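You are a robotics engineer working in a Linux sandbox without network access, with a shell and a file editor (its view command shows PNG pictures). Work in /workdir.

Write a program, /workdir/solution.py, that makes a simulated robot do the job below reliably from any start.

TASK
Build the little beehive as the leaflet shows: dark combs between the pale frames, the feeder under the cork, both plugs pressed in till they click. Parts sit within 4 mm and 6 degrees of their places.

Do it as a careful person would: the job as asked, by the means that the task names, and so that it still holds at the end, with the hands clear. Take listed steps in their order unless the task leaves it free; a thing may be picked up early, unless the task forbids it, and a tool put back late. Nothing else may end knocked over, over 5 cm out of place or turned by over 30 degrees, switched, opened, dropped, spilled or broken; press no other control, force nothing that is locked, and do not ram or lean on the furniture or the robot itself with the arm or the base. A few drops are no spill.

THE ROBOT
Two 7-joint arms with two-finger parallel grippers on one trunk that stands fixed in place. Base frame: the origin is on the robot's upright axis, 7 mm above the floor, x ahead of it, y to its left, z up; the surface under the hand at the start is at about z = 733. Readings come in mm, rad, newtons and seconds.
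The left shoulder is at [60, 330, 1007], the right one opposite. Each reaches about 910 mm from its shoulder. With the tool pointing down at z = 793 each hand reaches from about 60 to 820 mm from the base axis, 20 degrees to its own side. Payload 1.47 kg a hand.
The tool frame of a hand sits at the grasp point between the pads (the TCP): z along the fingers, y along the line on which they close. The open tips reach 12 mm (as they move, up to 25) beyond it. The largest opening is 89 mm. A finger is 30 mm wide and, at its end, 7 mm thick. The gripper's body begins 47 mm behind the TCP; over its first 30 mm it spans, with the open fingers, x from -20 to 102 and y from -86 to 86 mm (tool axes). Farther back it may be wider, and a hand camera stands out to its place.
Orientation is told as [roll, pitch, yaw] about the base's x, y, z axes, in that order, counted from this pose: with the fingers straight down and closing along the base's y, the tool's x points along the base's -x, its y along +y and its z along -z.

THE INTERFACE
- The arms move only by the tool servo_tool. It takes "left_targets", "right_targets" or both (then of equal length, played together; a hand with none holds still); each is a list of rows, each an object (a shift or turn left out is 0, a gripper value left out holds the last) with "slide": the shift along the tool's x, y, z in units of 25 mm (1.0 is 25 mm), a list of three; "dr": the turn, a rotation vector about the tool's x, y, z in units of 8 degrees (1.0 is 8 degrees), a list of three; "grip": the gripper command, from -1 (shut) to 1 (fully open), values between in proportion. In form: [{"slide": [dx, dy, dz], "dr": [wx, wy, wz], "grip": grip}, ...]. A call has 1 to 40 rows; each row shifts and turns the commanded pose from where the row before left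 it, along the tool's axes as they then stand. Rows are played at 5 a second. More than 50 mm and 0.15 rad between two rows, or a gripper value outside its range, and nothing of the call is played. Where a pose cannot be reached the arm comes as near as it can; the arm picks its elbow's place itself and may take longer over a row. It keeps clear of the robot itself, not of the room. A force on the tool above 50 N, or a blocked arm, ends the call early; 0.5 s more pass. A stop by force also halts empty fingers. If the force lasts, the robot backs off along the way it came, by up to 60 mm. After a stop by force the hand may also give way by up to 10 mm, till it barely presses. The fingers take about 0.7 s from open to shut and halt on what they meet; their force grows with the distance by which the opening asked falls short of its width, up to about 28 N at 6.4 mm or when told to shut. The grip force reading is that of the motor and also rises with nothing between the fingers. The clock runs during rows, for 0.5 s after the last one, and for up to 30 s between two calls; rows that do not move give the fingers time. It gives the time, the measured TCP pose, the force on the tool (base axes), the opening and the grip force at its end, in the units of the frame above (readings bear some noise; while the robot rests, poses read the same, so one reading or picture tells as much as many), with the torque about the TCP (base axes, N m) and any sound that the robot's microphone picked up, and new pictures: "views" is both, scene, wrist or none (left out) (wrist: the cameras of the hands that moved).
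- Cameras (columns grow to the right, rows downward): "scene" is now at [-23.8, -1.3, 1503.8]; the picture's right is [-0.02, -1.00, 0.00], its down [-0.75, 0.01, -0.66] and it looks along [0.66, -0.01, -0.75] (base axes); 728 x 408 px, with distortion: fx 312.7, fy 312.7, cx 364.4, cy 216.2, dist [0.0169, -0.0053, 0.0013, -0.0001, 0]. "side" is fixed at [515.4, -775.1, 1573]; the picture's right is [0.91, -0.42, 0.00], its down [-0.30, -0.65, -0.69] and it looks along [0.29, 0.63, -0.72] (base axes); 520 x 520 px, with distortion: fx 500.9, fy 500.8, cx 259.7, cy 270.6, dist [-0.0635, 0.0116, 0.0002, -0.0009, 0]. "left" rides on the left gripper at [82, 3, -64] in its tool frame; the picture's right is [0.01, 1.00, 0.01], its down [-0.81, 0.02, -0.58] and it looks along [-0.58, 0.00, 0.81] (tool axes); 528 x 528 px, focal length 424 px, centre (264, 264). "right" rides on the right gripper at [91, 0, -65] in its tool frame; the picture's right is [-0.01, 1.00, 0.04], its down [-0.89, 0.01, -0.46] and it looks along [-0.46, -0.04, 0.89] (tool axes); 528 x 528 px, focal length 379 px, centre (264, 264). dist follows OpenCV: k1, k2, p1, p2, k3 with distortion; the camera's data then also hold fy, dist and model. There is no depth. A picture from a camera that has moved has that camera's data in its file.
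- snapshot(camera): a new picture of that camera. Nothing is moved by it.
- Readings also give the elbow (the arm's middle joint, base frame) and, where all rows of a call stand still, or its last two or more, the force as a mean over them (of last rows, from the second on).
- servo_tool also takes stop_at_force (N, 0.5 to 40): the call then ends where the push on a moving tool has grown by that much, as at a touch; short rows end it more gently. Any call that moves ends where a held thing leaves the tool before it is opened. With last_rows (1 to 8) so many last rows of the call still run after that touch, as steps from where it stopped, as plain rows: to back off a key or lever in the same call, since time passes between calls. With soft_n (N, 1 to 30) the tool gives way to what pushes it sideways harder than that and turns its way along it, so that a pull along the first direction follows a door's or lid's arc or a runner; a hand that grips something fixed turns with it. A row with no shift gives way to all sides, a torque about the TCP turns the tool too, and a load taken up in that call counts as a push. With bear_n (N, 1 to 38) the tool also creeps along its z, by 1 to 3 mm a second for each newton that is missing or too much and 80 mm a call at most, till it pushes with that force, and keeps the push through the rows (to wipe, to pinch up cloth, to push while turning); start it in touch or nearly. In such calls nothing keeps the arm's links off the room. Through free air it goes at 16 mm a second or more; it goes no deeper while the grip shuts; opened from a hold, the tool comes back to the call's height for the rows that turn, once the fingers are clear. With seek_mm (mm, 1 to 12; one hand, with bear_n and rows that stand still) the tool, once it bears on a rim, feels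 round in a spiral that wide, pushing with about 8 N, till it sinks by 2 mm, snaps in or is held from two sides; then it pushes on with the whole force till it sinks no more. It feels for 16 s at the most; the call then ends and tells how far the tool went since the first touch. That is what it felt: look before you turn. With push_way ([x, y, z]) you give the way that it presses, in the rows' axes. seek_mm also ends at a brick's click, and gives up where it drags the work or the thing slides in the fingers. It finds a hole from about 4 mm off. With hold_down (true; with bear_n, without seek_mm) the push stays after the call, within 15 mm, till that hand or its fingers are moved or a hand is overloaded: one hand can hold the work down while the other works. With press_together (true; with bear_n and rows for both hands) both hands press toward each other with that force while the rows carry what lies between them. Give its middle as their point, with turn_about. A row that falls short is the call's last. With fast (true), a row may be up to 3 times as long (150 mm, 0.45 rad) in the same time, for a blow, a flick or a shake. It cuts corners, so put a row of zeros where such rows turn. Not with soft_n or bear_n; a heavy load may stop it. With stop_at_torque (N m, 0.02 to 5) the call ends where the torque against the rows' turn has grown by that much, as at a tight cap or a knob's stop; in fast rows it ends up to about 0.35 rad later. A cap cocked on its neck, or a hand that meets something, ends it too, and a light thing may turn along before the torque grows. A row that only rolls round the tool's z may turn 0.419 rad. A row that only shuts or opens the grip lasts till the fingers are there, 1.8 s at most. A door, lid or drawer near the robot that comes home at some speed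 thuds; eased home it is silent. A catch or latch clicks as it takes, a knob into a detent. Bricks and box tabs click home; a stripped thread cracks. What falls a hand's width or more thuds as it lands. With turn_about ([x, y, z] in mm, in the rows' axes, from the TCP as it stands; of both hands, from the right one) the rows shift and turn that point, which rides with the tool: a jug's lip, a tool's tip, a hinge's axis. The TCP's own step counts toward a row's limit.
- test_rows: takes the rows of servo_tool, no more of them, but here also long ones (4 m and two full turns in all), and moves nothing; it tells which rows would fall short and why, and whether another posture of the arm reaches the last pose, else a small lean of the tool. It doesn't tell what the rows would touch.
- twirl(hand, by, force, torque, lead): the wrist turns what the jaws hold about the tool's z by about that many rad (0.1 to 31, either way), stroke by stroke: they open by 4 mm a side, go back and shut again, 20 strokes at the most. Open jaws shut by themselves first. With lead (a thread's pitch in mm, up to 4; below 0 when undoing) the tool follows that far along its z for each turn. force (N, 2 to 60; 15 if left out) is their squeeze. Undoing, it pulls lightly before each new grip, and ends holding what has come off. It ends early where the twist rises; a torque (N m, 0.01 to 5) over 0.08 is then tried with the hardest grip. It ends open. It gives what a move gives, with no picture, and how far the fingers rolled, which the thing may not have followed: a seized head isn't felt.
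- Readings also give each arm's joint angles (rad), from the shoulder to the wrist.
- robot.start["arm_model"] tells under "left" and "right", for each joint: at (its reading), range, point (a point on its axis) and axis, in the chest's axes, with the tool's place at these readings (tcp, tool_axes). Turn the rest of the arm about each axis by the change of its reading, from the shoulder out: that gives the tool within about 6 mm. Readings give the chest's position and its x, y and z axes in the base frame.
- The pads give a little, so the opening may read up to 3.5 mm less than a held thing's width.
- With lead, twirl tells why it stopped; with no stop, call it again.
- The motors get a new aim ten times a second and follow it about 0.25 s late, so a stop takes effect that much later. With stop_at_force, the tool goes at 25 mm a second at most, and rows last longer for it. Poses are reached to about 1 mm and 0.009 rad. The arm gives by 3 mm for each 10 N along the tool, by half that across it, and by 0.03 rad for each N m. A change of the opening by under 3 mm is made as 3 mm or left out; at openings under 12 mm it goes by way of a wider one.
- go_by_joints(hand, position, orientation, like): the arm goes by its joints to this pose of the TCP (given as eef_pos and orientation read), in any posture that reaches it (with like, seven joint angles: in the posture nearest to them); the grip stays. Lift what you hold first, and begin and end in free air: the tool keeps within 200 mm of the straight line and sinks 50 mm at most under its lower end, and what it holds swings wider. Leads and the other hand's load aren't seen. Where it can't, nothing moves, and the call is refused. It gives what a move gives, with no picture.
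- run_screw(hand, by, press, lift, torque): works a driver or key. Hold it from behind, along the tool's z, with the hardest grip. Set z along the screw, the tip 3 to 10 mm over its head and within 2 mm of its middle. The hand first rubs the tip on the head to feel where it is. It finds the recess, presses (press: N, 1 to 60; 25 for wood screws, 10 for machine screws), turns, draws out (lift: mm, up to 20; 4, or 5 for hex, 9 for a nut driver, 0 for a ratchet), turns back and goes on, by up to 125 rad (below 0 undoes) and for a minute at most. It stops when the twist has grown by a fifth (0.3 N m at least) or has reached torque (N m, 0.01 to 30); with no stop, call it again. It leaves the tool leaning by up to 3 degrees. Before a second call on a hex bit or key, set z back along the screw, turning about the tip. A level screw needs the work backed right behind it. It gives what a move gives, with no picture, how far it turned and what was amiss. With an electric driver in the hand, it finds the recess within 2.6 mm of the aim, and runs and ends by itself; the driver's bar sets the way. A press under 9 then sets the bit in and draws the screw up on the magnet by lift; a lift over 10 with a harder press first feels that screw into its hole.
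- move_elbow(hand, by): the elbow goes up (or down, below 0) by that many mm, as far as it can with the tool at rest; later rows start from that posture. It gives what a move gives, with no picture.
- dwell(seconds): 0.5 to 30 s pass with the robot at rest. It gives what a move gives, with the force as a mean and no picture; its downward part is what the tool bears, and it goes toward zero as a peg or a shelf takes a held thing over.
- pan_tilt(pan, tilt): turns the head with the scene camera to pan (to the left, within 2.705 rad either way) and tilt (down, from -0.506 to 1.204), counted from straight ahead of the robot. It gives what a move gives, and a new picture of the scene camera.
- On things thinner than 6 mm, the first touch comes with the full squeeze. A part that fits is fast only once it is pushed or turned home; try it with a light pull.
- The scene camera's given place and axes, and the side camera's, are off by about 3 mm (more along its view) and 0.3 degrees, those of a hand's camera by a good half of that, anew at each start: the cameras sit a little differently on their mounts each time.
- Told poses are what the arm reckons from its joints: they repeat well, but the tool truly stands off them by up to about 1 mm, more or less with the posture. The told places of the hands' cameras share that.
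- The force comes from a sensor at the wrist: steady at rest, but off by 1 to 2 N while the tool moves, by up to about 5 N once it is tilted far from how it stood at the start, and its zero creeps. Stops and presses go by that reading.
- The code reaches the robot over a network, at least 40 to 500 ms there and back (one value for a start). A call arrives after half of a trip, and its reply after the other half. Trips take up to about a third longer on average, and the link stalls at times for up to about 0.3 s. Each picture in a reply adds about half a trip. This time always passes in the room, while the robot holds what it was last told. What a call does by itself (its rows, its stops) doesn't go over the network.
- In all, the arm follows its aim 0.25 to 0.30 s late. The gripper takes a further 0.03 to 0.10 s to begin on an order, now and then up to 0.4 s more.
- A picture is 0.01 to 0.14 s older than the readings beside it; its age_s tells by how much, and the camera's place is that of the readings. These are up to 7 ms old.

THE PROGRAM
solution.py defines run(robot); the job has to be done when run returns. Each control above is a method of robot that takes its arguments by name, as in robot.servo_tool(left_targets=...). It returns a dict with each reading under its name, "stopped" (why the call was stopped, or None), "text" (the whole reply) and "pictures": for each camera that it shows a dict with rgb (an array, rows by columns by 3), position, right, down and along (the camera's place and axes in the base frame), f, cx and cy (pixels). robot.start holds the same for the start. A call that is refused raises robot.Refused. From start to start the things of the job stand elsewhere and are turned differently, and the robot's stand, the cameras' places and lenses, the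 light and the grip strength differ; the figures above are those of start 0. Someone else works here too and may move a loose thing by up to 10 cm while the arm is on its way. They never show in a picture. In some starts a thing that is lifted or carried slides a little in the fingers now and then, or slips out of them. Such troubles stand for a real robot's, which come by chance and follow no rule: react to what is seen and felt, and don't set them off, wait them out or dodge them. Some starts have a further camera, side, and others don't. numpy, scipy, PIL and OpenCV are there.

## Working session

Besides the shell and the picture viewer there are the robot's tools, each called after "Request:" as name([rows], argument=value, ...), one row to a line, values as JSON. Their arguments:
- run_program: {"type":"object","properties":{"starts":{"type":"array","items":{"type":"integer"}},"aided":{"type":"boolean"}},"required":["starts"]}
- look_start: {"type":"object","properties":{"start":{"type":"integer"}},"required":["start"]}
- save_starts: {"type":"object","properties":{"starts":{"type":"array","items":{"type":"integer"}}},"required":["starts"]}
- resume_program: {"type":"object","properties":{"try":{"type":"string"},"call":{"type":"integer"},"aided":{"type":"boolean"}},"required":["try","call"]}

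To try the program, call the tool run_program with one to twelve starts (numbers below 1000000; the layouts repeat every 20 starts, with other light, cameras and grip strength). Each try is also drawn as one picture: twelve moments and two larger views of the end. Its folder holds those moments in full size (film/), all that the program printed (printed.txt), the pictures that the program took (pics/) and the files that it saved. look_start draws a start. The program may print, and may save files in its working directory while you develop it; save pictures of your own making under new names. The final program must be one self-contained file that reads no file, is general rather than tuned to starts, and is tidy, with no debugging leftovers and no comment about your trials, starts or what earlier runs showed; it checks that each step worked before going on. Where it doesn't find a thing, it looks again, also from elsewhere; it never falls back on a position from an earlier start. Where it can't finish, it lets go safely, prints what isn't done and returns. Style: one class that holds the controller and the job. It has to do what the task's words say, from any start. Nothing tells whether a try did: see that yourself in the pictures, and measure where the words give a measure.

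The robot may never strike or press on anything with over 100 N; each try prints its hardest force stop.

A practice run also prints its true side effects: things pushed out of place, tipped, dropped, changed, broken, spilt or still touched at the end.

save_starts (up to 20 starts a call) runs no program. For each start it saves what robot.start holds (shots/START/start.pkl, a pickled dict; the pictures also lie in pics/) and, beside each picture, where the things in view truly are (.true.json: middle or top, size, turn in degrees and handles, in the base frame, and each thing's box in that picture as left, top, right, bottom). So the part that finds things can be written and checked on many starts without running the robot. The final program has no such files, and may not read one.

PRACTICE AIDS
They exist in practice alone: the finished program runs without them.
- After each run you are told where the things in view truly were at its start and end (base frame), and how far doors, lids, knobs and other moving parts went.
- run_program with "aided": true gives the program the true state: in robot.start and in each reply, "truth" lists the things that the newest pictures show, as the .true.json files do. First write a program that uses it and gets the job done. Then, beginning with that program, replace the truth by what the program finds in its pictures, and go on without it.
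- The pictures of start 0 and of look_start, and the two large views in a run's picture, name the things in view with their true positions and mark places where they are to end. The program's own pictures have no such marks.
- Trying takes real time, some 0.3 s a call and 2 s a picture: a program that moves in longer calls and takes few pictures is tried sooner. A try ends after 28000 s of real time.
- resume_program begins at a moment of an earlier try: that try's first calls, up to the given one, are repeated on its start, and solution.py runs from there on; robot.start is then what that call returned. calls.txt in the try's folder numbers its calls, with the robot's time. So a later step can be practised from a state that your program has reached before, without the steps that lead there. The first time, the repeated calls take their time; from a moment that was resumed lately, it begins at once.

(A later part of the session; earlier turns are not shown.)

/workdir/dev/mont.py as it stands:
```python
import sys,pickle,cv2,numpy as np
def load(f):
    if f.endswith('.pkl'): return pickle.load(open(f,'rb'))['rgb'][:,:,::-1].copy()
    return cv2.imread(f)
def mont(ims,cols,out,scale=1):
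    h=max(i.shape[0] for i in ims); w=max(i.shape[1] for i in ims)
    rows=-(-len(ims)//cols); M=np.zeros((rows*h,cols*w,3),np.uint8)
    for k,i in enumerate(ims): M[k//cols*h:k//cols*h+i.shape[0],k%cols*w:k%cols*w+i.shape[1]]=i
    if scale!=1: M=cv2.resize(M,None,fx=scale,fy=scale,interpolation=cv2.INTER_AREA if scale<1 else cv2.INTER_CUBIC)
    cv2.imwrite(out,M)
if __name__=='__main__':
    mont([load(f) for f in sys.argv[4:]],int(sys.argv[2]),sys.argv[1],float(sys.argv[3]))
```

```bash
cd /workdir && python3 dev/mont.py v/a.png 4 0.7 $(ls runs/008_start41/pics/0*_left.png runs/008_start41/pics/0*_right.png | grep -v 000_) && python3 -c "
import pickle
st,out=pickle.load(open('runs/008_start41/survey.pkl','rb'))
print(st.keys()); print(out[0][1].keys()); print(out[0][1]['text']); print({k:(v if k!='rgb' else v.shape) for k,v in out[0][1]['pictures']['left'].items()}); print({k:(v if k!='rgb' else v.shape) for k,v in out[-1][1]['pictures']['scene'].items()}); print(out[-1][1]['truth']); print(out[-1][1]['text'])
"; cat runs/008_start41/calls.txt | cut -c1-150 | head -12
python3 - <<E
import cv2,numpy as np
ims=[cv2.resize(cv2.imread(f)[0:170,200:530],None,fx=2.4,fy=2.4,interpolation=cv2.INTER_CUBIC) for f in ['runs/008_start41/pics/044_scene.png','runs/008_start46/pics/044_scene.png','runs/009_start53/pics/044_scene.png','runs/009_start59/pics/044_scene.png']]
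cv2.imwrite('v/b.png',np.vstack([np.hstack(ims[:2]),np.hstack(ims[2:])]))
E
```

```text
dict_keys(['stopped', 'text', 'time', 'left_eef_pos', 'left_orientation', 'left_ft_force', 'left_torque', 'left_finger_gap', 'left_grasp_force', 'left_joint angles', 'left_elbow', 'right_eef_pos', 'right_orientation', 'right_ft_force', 'right_torque', 'right_finger_gap', 'right_grasp_force', 'right_joint angles', 'right_elbow', 'chest position', 'chest axes', 'head pan, tilt', 'truth', 'pictures', 'arm_model'])
dict_keys(['stopped', 'text', 'taken', 'truth', 'pictures'])
taken
{'position': array([ 490. ,  211.5, 1099.6]), 'right': array([-0.9426,  0.3298,  0.0519]), 'down': array([0.2817, 0.7021, 0.654 ]), 'along': array([ 0.1793,  0.6311, -0.7546]), 'f': 412.9, 'cx': 264.0, 'cy': 264.0, 'age_s': 0.087, 'rgb': (528, 528, 3)}
{'position': array([-2.3800e+01,  2.0000e-01,  1.5039e+03]), 'right': array([ 0.0016, -1.    ,  0.    ]), 'down': array([-0.7513, -0.0012, -0.6599]), 'along': array([ 0.6599,  0.0011, -0.7513]), 'f': 270.9, 'cx': 365.6, 'cy': 201.5, 'fy': 270.7, 'dist': array([ 0.0106,  0.0051,  0.0006, -0.0004,  0.    ]), 'model': 'radial', 'age_s': 0.097, 'rgb': (408, 728, 3)}
[{'name': 'hive floor', 'centre': [523.0, -25.0, 753.0], 'size': [234.0, 187.0, 29.0], 'yaw': -176.0, 'tilt': 0, 'foot_top_z': [738.0, 767.0]}, {'name': 'yellow hive body', 'centre': [850.0, -353.0, 797.0], 'size': [234.0, 168.0, 118.0], 'yaw': -145.0, 'tilt': 0, 'foot_top_z': [738.0, 856.0]}, {'name': 'pale wax frame', 'centre': [608.0, -388.0, 803.0], 'size': [19.0, 144.0, 98.0], 'yaw': -91.0, 'tilt': 0, 'foot_top_z': [754.0, 852.0]}, {'name': 'dark comb frame', 'centre': [611.0, -162.0, 803.0], 'size': [19.0, 144.0, 98.0], 'yaw': -91.0, 'tilt': 0, 'foot_top_z': [754.0, 852.0]}, {'name': 'dark comb frame',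 'centre': [609.0, -343.0, 803.0], 'size': [19.0, 144.0, 98.0], 'yaw': -91.0, 'tilt': 0, 'foot_top_z': [754.0, 852.0]}, {'name': 'dark comb frame', 'centre': [610.0, -298.0, 803.0], 'size': [19.0, 144.0, 98.0], 'yaw': -91.0, 'tilt': 0, 'foot_top_z': [754.0, 852.0]}, {'name': 'pale wax frame', 'centre': [610.0, -253.0, 803.0], 'size': [19.0, 144.0, 98.0], 'yaw': -91.0, 'tilt': 0, 'foot_top_z': [754.0, 852.0]}, {'name': 'green feeder', 'centre': [611.0, -208.0, 803.0], 'size': [26.0, 144.0, 98.0], 'yaw': -91.0, 'tilt': 0, 'foot_top_z': [754.0, 852.0]}, {'name': 'crown board', 'centre': [776.0, 0.0, 748.0], 'size': [220.0, 144.0, 20.0], 'yaw': -1.0, 'tilt': 0, 'foot_top_z': [738.0, 757.0]}, {'name': 'blue entrance slide', 'centre': [547.0, 260.0, 766.0], 'size': [59.0, 6.0, 57.0], 'yaw': -91.0, 'tilt': 0, 'foot_top_z': [738.0, 795.0]}, {'name': 'zinc hive roof', 'centre': [734.0, 198.0, 771.0], 'size': [254.0, 177.0, 67.0], 'yaw': 180.0, 'tilt': 0, 'foot_top_z': [738.0, 805.0]}, {'name': 'cork bung', 'centre': [456.0, 196.0, 747.0], 'size': [33.0, 33.0, 19.0], 'yaw': -130.0, 'tilt': 0, 'foot_top_z': [738.0, 756.0]}, {'name': 'red cell plug', 'centre': [578.0, 236.0, 750.0], 'size': [22.0, 22.0, 25.0], 'yaw': -40.0, 'tilt': 4, 'foot_top_z': [737.0, 764.0]}]
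time: 44.2
left_eef_pos: [251.0, 599.7, 1100.4]
left_orientation: [0.0, 0.002, -2.274]
left_ft_force: [0.1, 0.0, -0.2]
left_torque: [-0.01, 0.01, -0.01]
left_finger_gap: 88.9
left_grasp_force: 0.0
left_joint angles: [-0.906, -0.494, -0.037, 2.122, -0.017, 1.51, -0.068]
left_elbow: [1.0, 258.1, 1290.0]
right_eef_pos: [250.2, -599.6, 1100.3]
right_orientation: [0.001, 0.0, 2.271]
right_ft_force: [0.1, 0.1, -0.1]
right_torque: [-0.01, 0.01, 0.0]
right_finger_gap: 88.9
right_grasp_force: 0.0
right_joint angles: [-0.904, -0.494, -0.037, 2.122, -0.019, 1.511, -0.066]
right_elbow: [0.9, -257.9, 1289.9]
chest position: [-0.0, -0.1, 1007.1]
chest axes: [[1.0, 0.0, 0.0], [0.0, 1.0, 0.0], [0.0, 0.0, 1.0]]
head pan, tilt: [0.002, 0.85]
1 2.3 s go_by_joints
2 2.4 s snapshot
3 4.7 s go_by_joints
4 4.8 s snapshot
5 7.0 s go_by_joints
6 7.1 s snapshot
7 8.9 s go_by_joints
8 9.0 s snapshot
9 11.4 s go_by_joints
10 11.5 s snapshot
11 14.7 s go_by_joints
12 14.8 s snapshot[ WARN:0@0.008] global loadsave.cpp:275 findDecoder imread_('runs/008_start41/pics/044_scene.png'): can't open/read file: check file path/integrity
Traceback (most recent call last):
  File "<stdin>", line 2, in <module>
TypeError: 'NoneType' object is not subscriptable
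```

View /workdir/v/a.png

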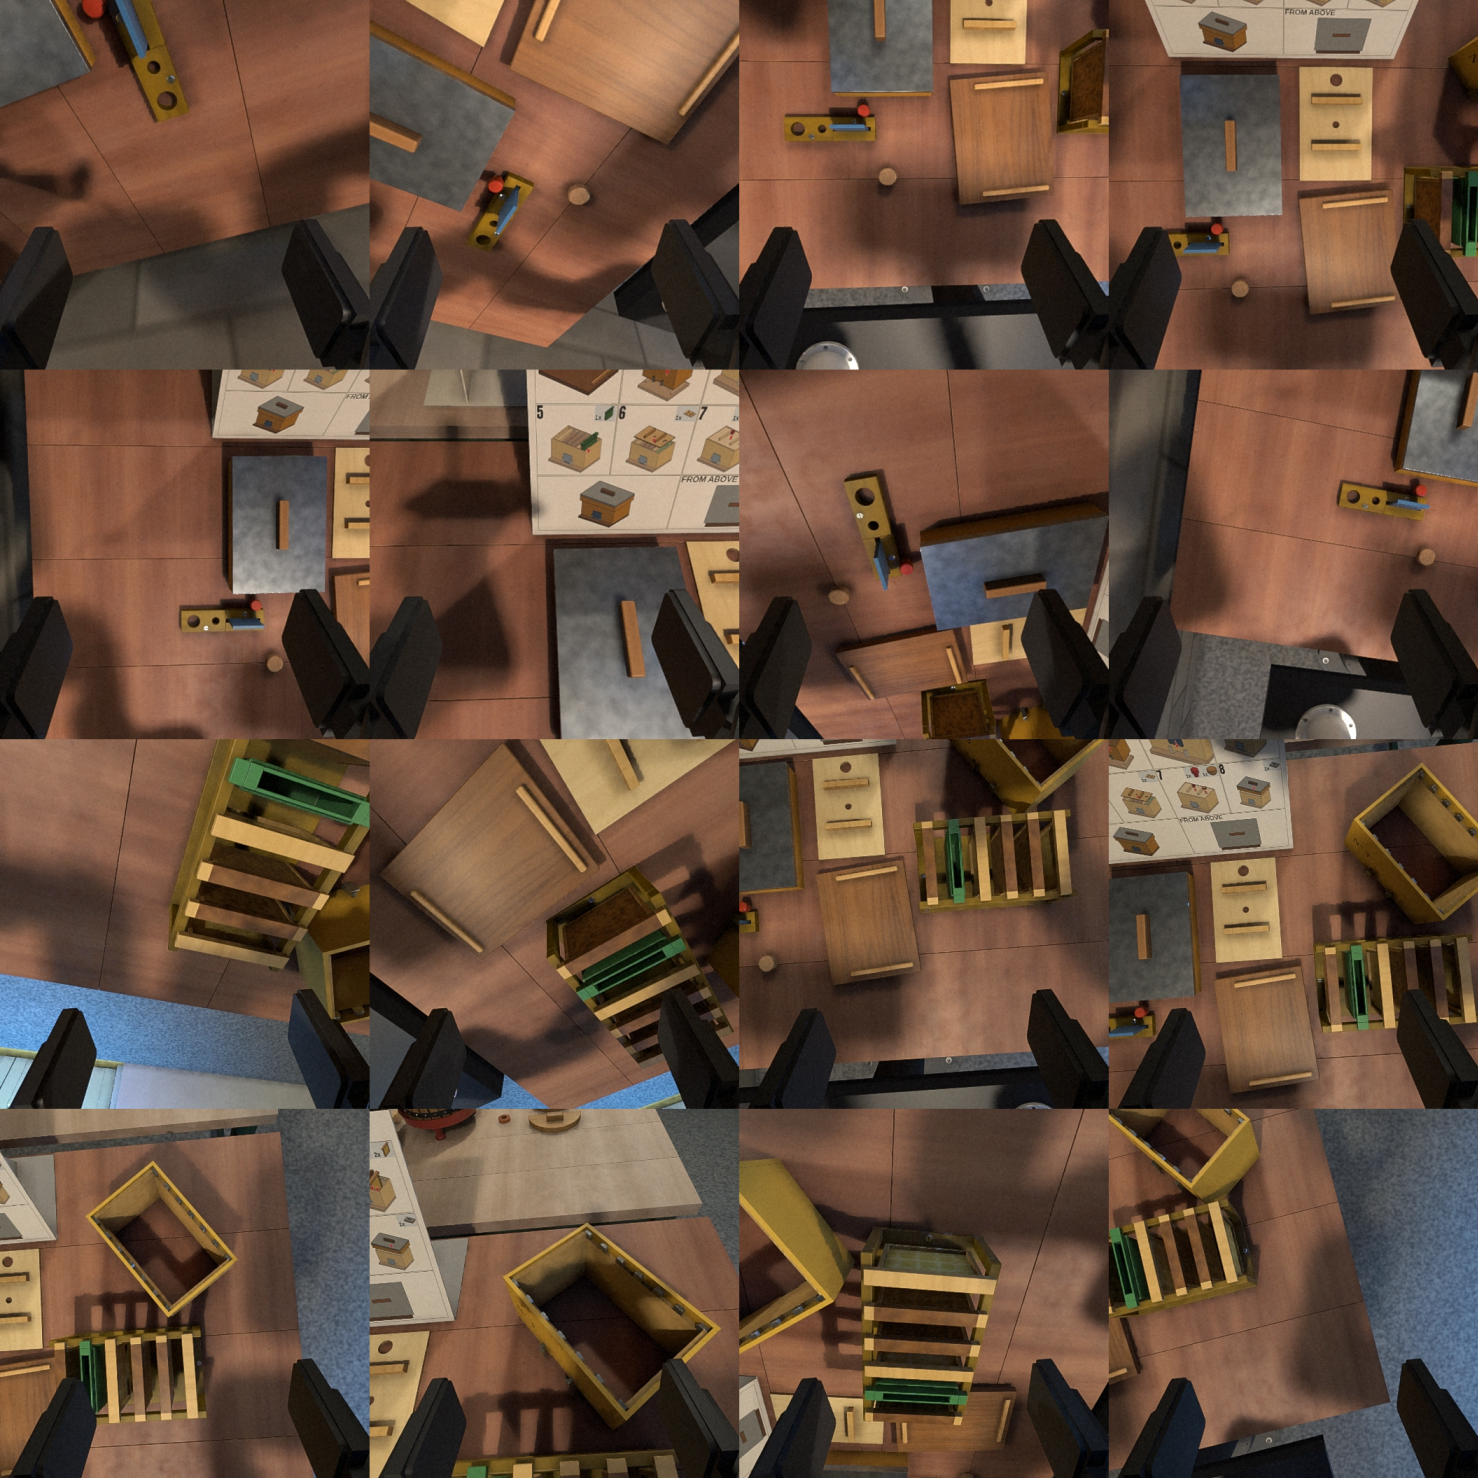

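View /workdir/v/b.png

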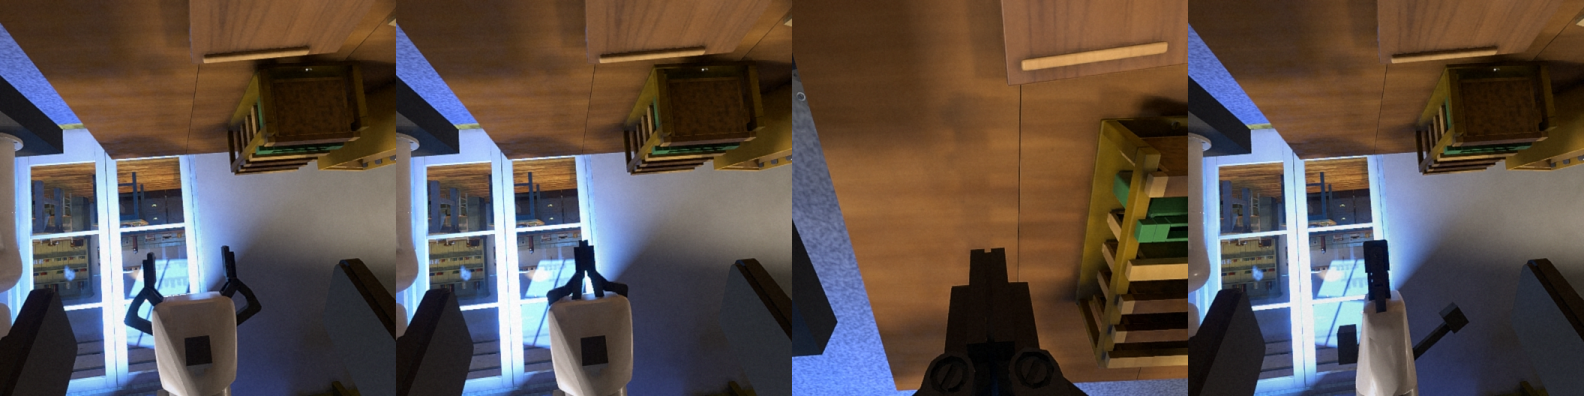

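```bash
cd /workdir && python3 - <<E
import cv2,numpy as np,pickle,glob
ims=[]
for s in (41,46,53,59):
    st,out=pickle.load(open(glob.glob(f'runs/00[89]_start{s}/survey.pkl')[0],'rb'))
    ims.append(cv2.resize(out[-1][1]['pictures']['scene']['rgb'][40:190,270:470,::-1],None,fx=4,fy=4,interpolation=cv2.INTER_CUBIC))
cv2.imwrite('v/b.png',np.vstack([np.hstack(ims[:2]),np.hstack(ims[2:])]))
E
ls runs/002_start1/ runs/002_start1/pics runs/003_start12/pics runs/004_start12/pics | head -80; ls v
```

```text
runs/002_start1/:
pics

runs/002_start1/pics:
000_left.json
000_left.png
000_right.json
000_right.png
000_scene.json
000_scene.png
000_side.json
000_side.png

runs/003_start12/pics:
000_left.json
000_left.png
000_right.json
000_right.png
000_scene.json
000_scene.png
000_side.json
000_side.png
003_left.json
003_left.png
006_left.json
006_left.png
008_left.json
008_left.png
010_left.json
010_left.png
012_left.json
012_left.png
015_left.json
015_left.png
017_left.json
017_left.png
019_left.json
019_left.png
021_left.json
021_left.png
024_left.json
024_left.png
026_left.json
026_left.png

runs/004_start12/pics:
000_left.json
000_left.png
000_right.json
000_right.png
000_scene.json
000_scene.png
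000_side.json
000_side.png
005_left.json
005_left.png
008_left.json
008_left.png
010_left.json
010_left.png
012_left.json
012_left.png
015_left.json
015_left.png
017_left.json
017_left.png
020_left.json
020_left.png
022_left.json
022_left.png
024_left.json
024_left.png
027_left.json
027_left.png
029_left.json
029_left.png
a.png
b.png
ov0.png
ov1.png
```

View /workdir/v/b.png

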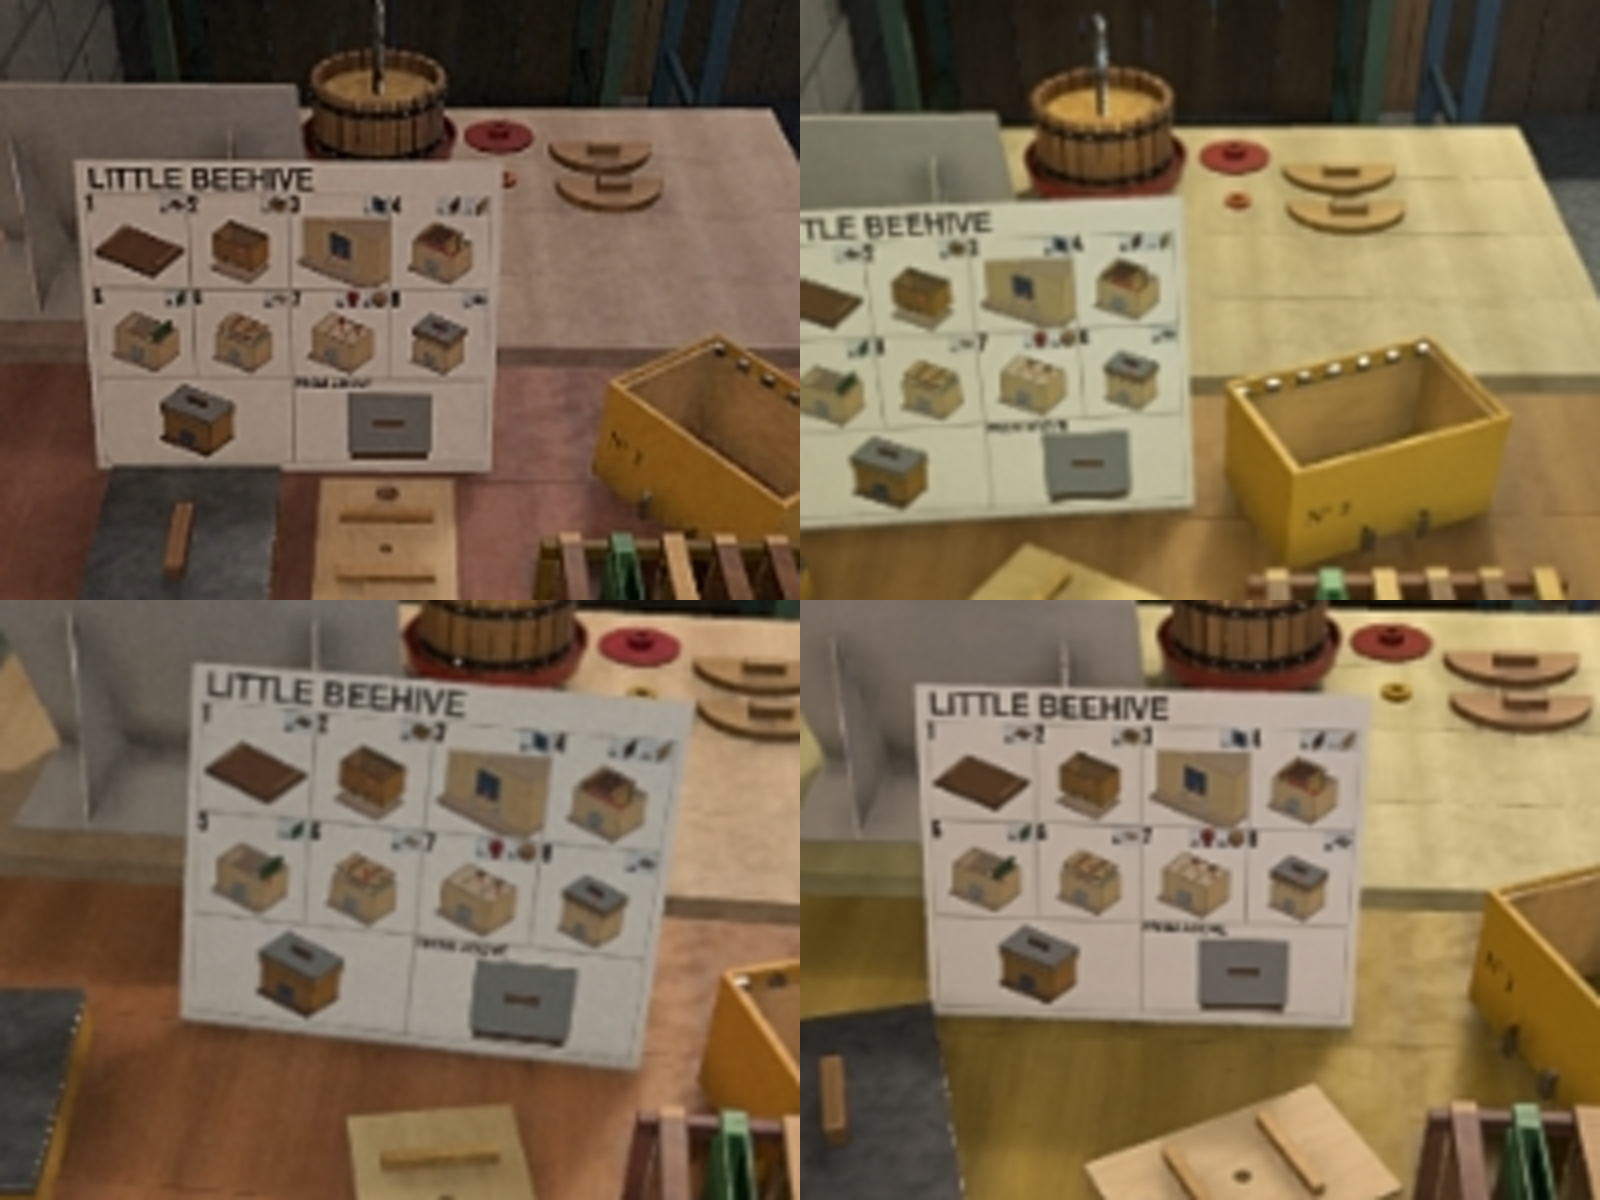

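```bash
cd /workdir && ls runs/006_start12/*.pkl runs/007_start12/*.pkl | xargs -n1 basename | tr '\n' ' ' && cat dev/meas.py && python3 -c "
import pickle;print(pickle.load(open('dev/meas.pkl','rb')))" | sed 's/np.float64//g' | cut -c1-2500; python3 dev/mont.py v/a.png 3 1 runs/006_start12/rack*.pkl runs/007_start12/feeder*.pkl runs/007_start12/slide*.pkl
```

```text
body0.pkl body1.pkl body2.pkl body3.pkl body4.pkl body5.pkl body6.pkl cork0.pkl cork1.pkl cork2.pkl cork3.pkl cork4.pkl crown0.pkl crown1.pkl crown2.pkl crown3.pkl floor0.pkl floor1.pkl floor2.pkl floor3.pkl floor4.pkl grip0.pkl grip1.pkl grip2.pkl grip3.pkl grip4.pkl hold0.pkl hold1.pkl hold2.pkl hold3.pkl hold4.pkl hold5.pkl rack0.pkl rack1.pkl rack2.pkl rack3.pkl rack4.pkl rack5.pkl roof0.pkl roof1.pkl roof2.pkl roof3.pkl body0.pkl body1.pkl body2.pkl body2s.pkl body3.pkl body4.pkl cork0.pkl cork1.pkl cork2.pkl dark0.pkl dark1.pkl dark2.pkl feeder0.pkl feeder1.pkl feeder2.pkl floor0.pkl floor1.pkl floor2.pkl floor3.pkl guide0.pkl guide1.pkl guide2.pkl guide3.pkl red0.pkl red1.pkl red2.pkl roof0.pkl roof1.pkl sc.pkl sc2.pkl slide0.pkl slide1.pkl slide2.pkl slide3.pkl import sys; sys.path.insert(0,'dev')
from vis0 import *; from mont import mont
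D='runs/006_start12/'
par={h+c:0 for h in 'LR' for c in 'xyzabcf'}; sig={h+c:s for h in 'LR' for c,s in zip('xyzabcf',(2,2,2,.2,.2,.2,float(sys.argv[1])))}
par.update(z=732, fx=563,fy=53,fa=93,fl=118,fw=94,ft=19,fc0=96,fc1=105,fy0=-51,fy1=80,fh=28)
def floor(p):
    l,w,t,c0,c1,y0,y1,h=[p['f'+k] for k in ('l','w','t','c0','c1','y0','y1','h')]
    return T([p['fx'],p['fy'],p['z']],p['fa']),np.vstack([rect(-l,l,-w,w,t,40,30),rect(-l,l,-w,w,0,30,20),rect(c0,c1,y0,y1,h,2,20),rect(-c1,-c0,y0,y1,h,2,20)]),[(-l,l,-w,w,0,t),(c0,c1,y0,y1,0,h),(-c1,-c0,y0,y1,0,h)]
par.update(bx=870,by=-284,ba=62,bl=118,bw=80,bh=119,bl1=112,bw1=74,bl2=106,bw2=66.5,bh1=113,bh2=98)
def body(p):
    l,w,h,l1,w1,l2,w2,h1,h2=[p['b'+k] for k in ('l','w','h','l1','w1','l2','w2','h1','h2')]
    E=[rect(-l,l,-w,w,h,40,30),rect(-l,l,-w,w,0,30,20),rect(-l1,l1,-w1,w1,h,40,30),rect(-l2,l2,-w2,w2,0,20,15),posts(-l,l,-w,w,0,h,10),posts(-l2,l2,-w2,w2,0,h2,10)]
    B=[]
    for s in (1,-1):
        E+=[seg((s*l2,-w2,h1),(s*l2,w2,h1),20),seg((-l2,s*w2,h2),(l2,s*w2,h2),40)]
        B+=[(-l,l,s*w1,s*w,0,h),(-l,l,s*w2,s*w,0,h2),(s*l1,s*l,-w,w,0,h),(s*l2,s*l,-w,w,0,h1)]
    return T([p['bx'],p['by'],p['z']],p['ba']),np.vstack(E),B
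par.update(cx=818,cy=50,ca=71,cl=111,cw=72.5,ct=6,c0=35,c1=45,cb=50,ch=20,cr=6.5,cR=11.5,cX=85)
def crown(p):
    l,w,t,c0,c1,b,h,r,R,X=[p['c'+k] for k in 'lwt01bhrRX']
    return T([p['cx'],p['cy'],p['z']],p['ca']),np.vstack([rect(-l,l,-w,w,t,40,30),rect(-l,l,-w,w,0,30,20),rect(c0,c1,-b,b,h,2,20),rect(-c1,-c0,-b,b,h,2,20),rect(c0,c1,-b,b,t,2,20),rect(-c1,-c0,-b,b,t,2,20),circ(0,0,t,r,16),circ(X,0,t,R,20)]),[(-l,l,-w,w,0,t),(c0,c1,-b,b,0,h),(-c1,-c0,-b,b,0,h)]
par.update(rx=775,ry=321,ra=-13,rl=128,rw=89,rt=47,ru=40,rb=39,rc=9,rh=67,rL=126,rW=88)
def roof(p):
    l,w,t,u,b,c,h,L,W=[p['r'+k] for k in 'lwtubchLW']
    return T([p['rx'],p['ry'],p['z']],p['ra']),np.vstack([rect(-l,l,-w,w,t,40,30),rect(-l,l,-w,w,u,30,20),rect(-L,L,-W,W,0,30,20),rect(-b,b,-c,c,h,15,4),rect(-b,b,-c,c,t,15,4),posts(-b,b,-c,c,t,h,3)]),[(-l,l,-w,w,u,t),(-L,L,-W,W,0,t),(-b,b,-c,c,0,h)]
par.update(kx=648.5,ky=-254.5,ka=-92,kp=45.6,kw=9.5,kl=72.5,kh=115,kL=133,kW=77,kV=64,kH=103)
def rack(p):
    P,w,l,h,L,W,V,H=[p['k'+k] for k in 'pwlhLWVH']
    return T([p['kx'],p['ky'],p['z']],p['ka']),np.vstack([rect((i-2.5)*P-w,(i-2.5)*P+w,-l,l,h,4,20) for i in range(6)]+[rect(-L,L,V,W,H,30,3),rect(-L,L,-W,-V,H,30,3)]),[((i-2.5)*P-w,(i-2.5)*P+w,-l,l,H,h) for i in range(6)]
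par.update(sx=596,sy=282,sa=-92,sl=29.6,sw=3,sh=57.5,px=598,py=337,pr=11,ph=27)
def small(p):
    l,w,h=[p['s'+k] for k in 'lwh']
    return T([p['sx'],p['sy'],p['z']],p['sa']),np.vstack([rect(-l,l,-w,w,h,15,2),posts(-l,l,-w,w,20,h,8)]),[(-l,l,-w,w,0,h)]
def plug(p): return T([p['px'],p['py'],p['z']]),circ(0,0,p['ph'],p['pr'],30),[]
models=dict(floor=floor,body=body,crown=crown,roof=roof,rack=rack,small=small,plug=plug)
obs=[(view(D+f'{f}{i}.pkl'),h,n) for f,h,n,r in [('floor','L','floor',range(5)),('rack','R','floor',[1,3,4]),('body','R','body',range(6)),('crown','L','crown',range(1,4)),('roof','L','crown',[2]),('rack','R','crown',[1]),('roof','L','roof',range(4)),('hold','L','roof',[0,1,5]),('rack','R','rack',range(6)),('hold','L','small',range(6)),('hold','L','plug',range(6))] for i in r]
p,ims=bundle(models,obs,par,sig)
pickle.dump(p,open('dev/meas.pkl','wb'))
mont([ims[i][130:900,130:900] for i in (9,16,21,27)],2,'v/a.png')
{'Lx': (0.22067032419397112), 'Ly': (-2.406085123858872), 'Lz': (5.6293573074449785), 'La': (-0.07315377037098905), 'Lb': (-0.1333334517767258), 'Lc': (0.10589940212847518), 'Lf': 0, 'Rx': (0.29323884179615906), 'Ry': (1.4339179988880566), 'Rz': (0.7957195069412208), 'Ra': (0.13521452500993983), 'Rb': (-0.059926934757115205), 'Rc': (0.08600499671122082), 'Rf': 0, 'z': (732.3279850578853), 'fx': (562.1861650982552), 'fy': (52.84364546346184), 'fa': (92.9615543563253), 'fl': (116.97947134598951), 'fw': (93.70011224340884), 'ft': (19.45766116087836), 'fc0': (95.34027086450148), 'fc1': (104.60041211948827), 'fy0': (-47.551776735696954), 'fy1': (80.10720006660719), 'fh': (27.24979581246216), 'bx': (869.1043210836032), 'by': (-282.60250385365174), 'ba': (61.83868698697439), 'bl': (117.78152105284047), 'bw': (79.37648911961688), 'bh': (118.39509699236955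), 'bl1': (111.50735553951611), 'bw1': (73.07345517889577), 'bl2': (105.75118932171975), 'bw2': (67.08873798647569), 'bh1': (112.22947448138778), 'bh2': (102.7479146671306), 'cx': (817.5574759239818), 'cy': (50.15640919017996), 'ca': (71.33766589321581), 'cl': (110.80461588262469), 'cw': (72.39433121187035), 'ct': (5.165935659670355), 'c0': (35.836366417481834), 'c1': (45.47370154904046), 'cb': (48.90221543985769), 'ch': (17.43534448003214), 'cr': (6.69394277811921), 'cR': (12.068719477356689), 'cX': (86.38558666728373), 'rx': (773.8021346452031), 'ry': (320.419641360614), 'ra': (-12.64558266840449), 'rl': (127.98734161675087), 'rw': (89.29488554613377), 'rt': (44.407921973162736), 'ru': (39.67122951114426), 'rb': (38.818760957641956), 'rc': (8.50736352091891), 'rh': (65.07697384744208), 'rL': (127.09674570735379), 'rW': (88.28909300359214), 'kx': (648.3754102869048), 'ky': (-253.86340918234018), 'ka': (-91.78703144001337), 'kp': (45.43979136551038), 'kw': (9.488044936187666), 'kl': (72.21272140873491), 'kh': (114.35962508376369), 'kL': (132.81521599306072), 'kW': (77.25918659866991), 'kV': (64.76881229724387), 'kH': (103.4173262875519), 'sx': (595.0549841766255), 'sy': (282.00738202193605), 'sa': (-91.85304236341621), 'sl': (29.745719017989213), 'sw': (3.033426336823622), 'sh': (56.68110428048887), 'px': (596.9070088578682), 'py': (337.33052343460906), 'pr': (10.949093470568808), 'ph': (24.551050409589006)}
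```

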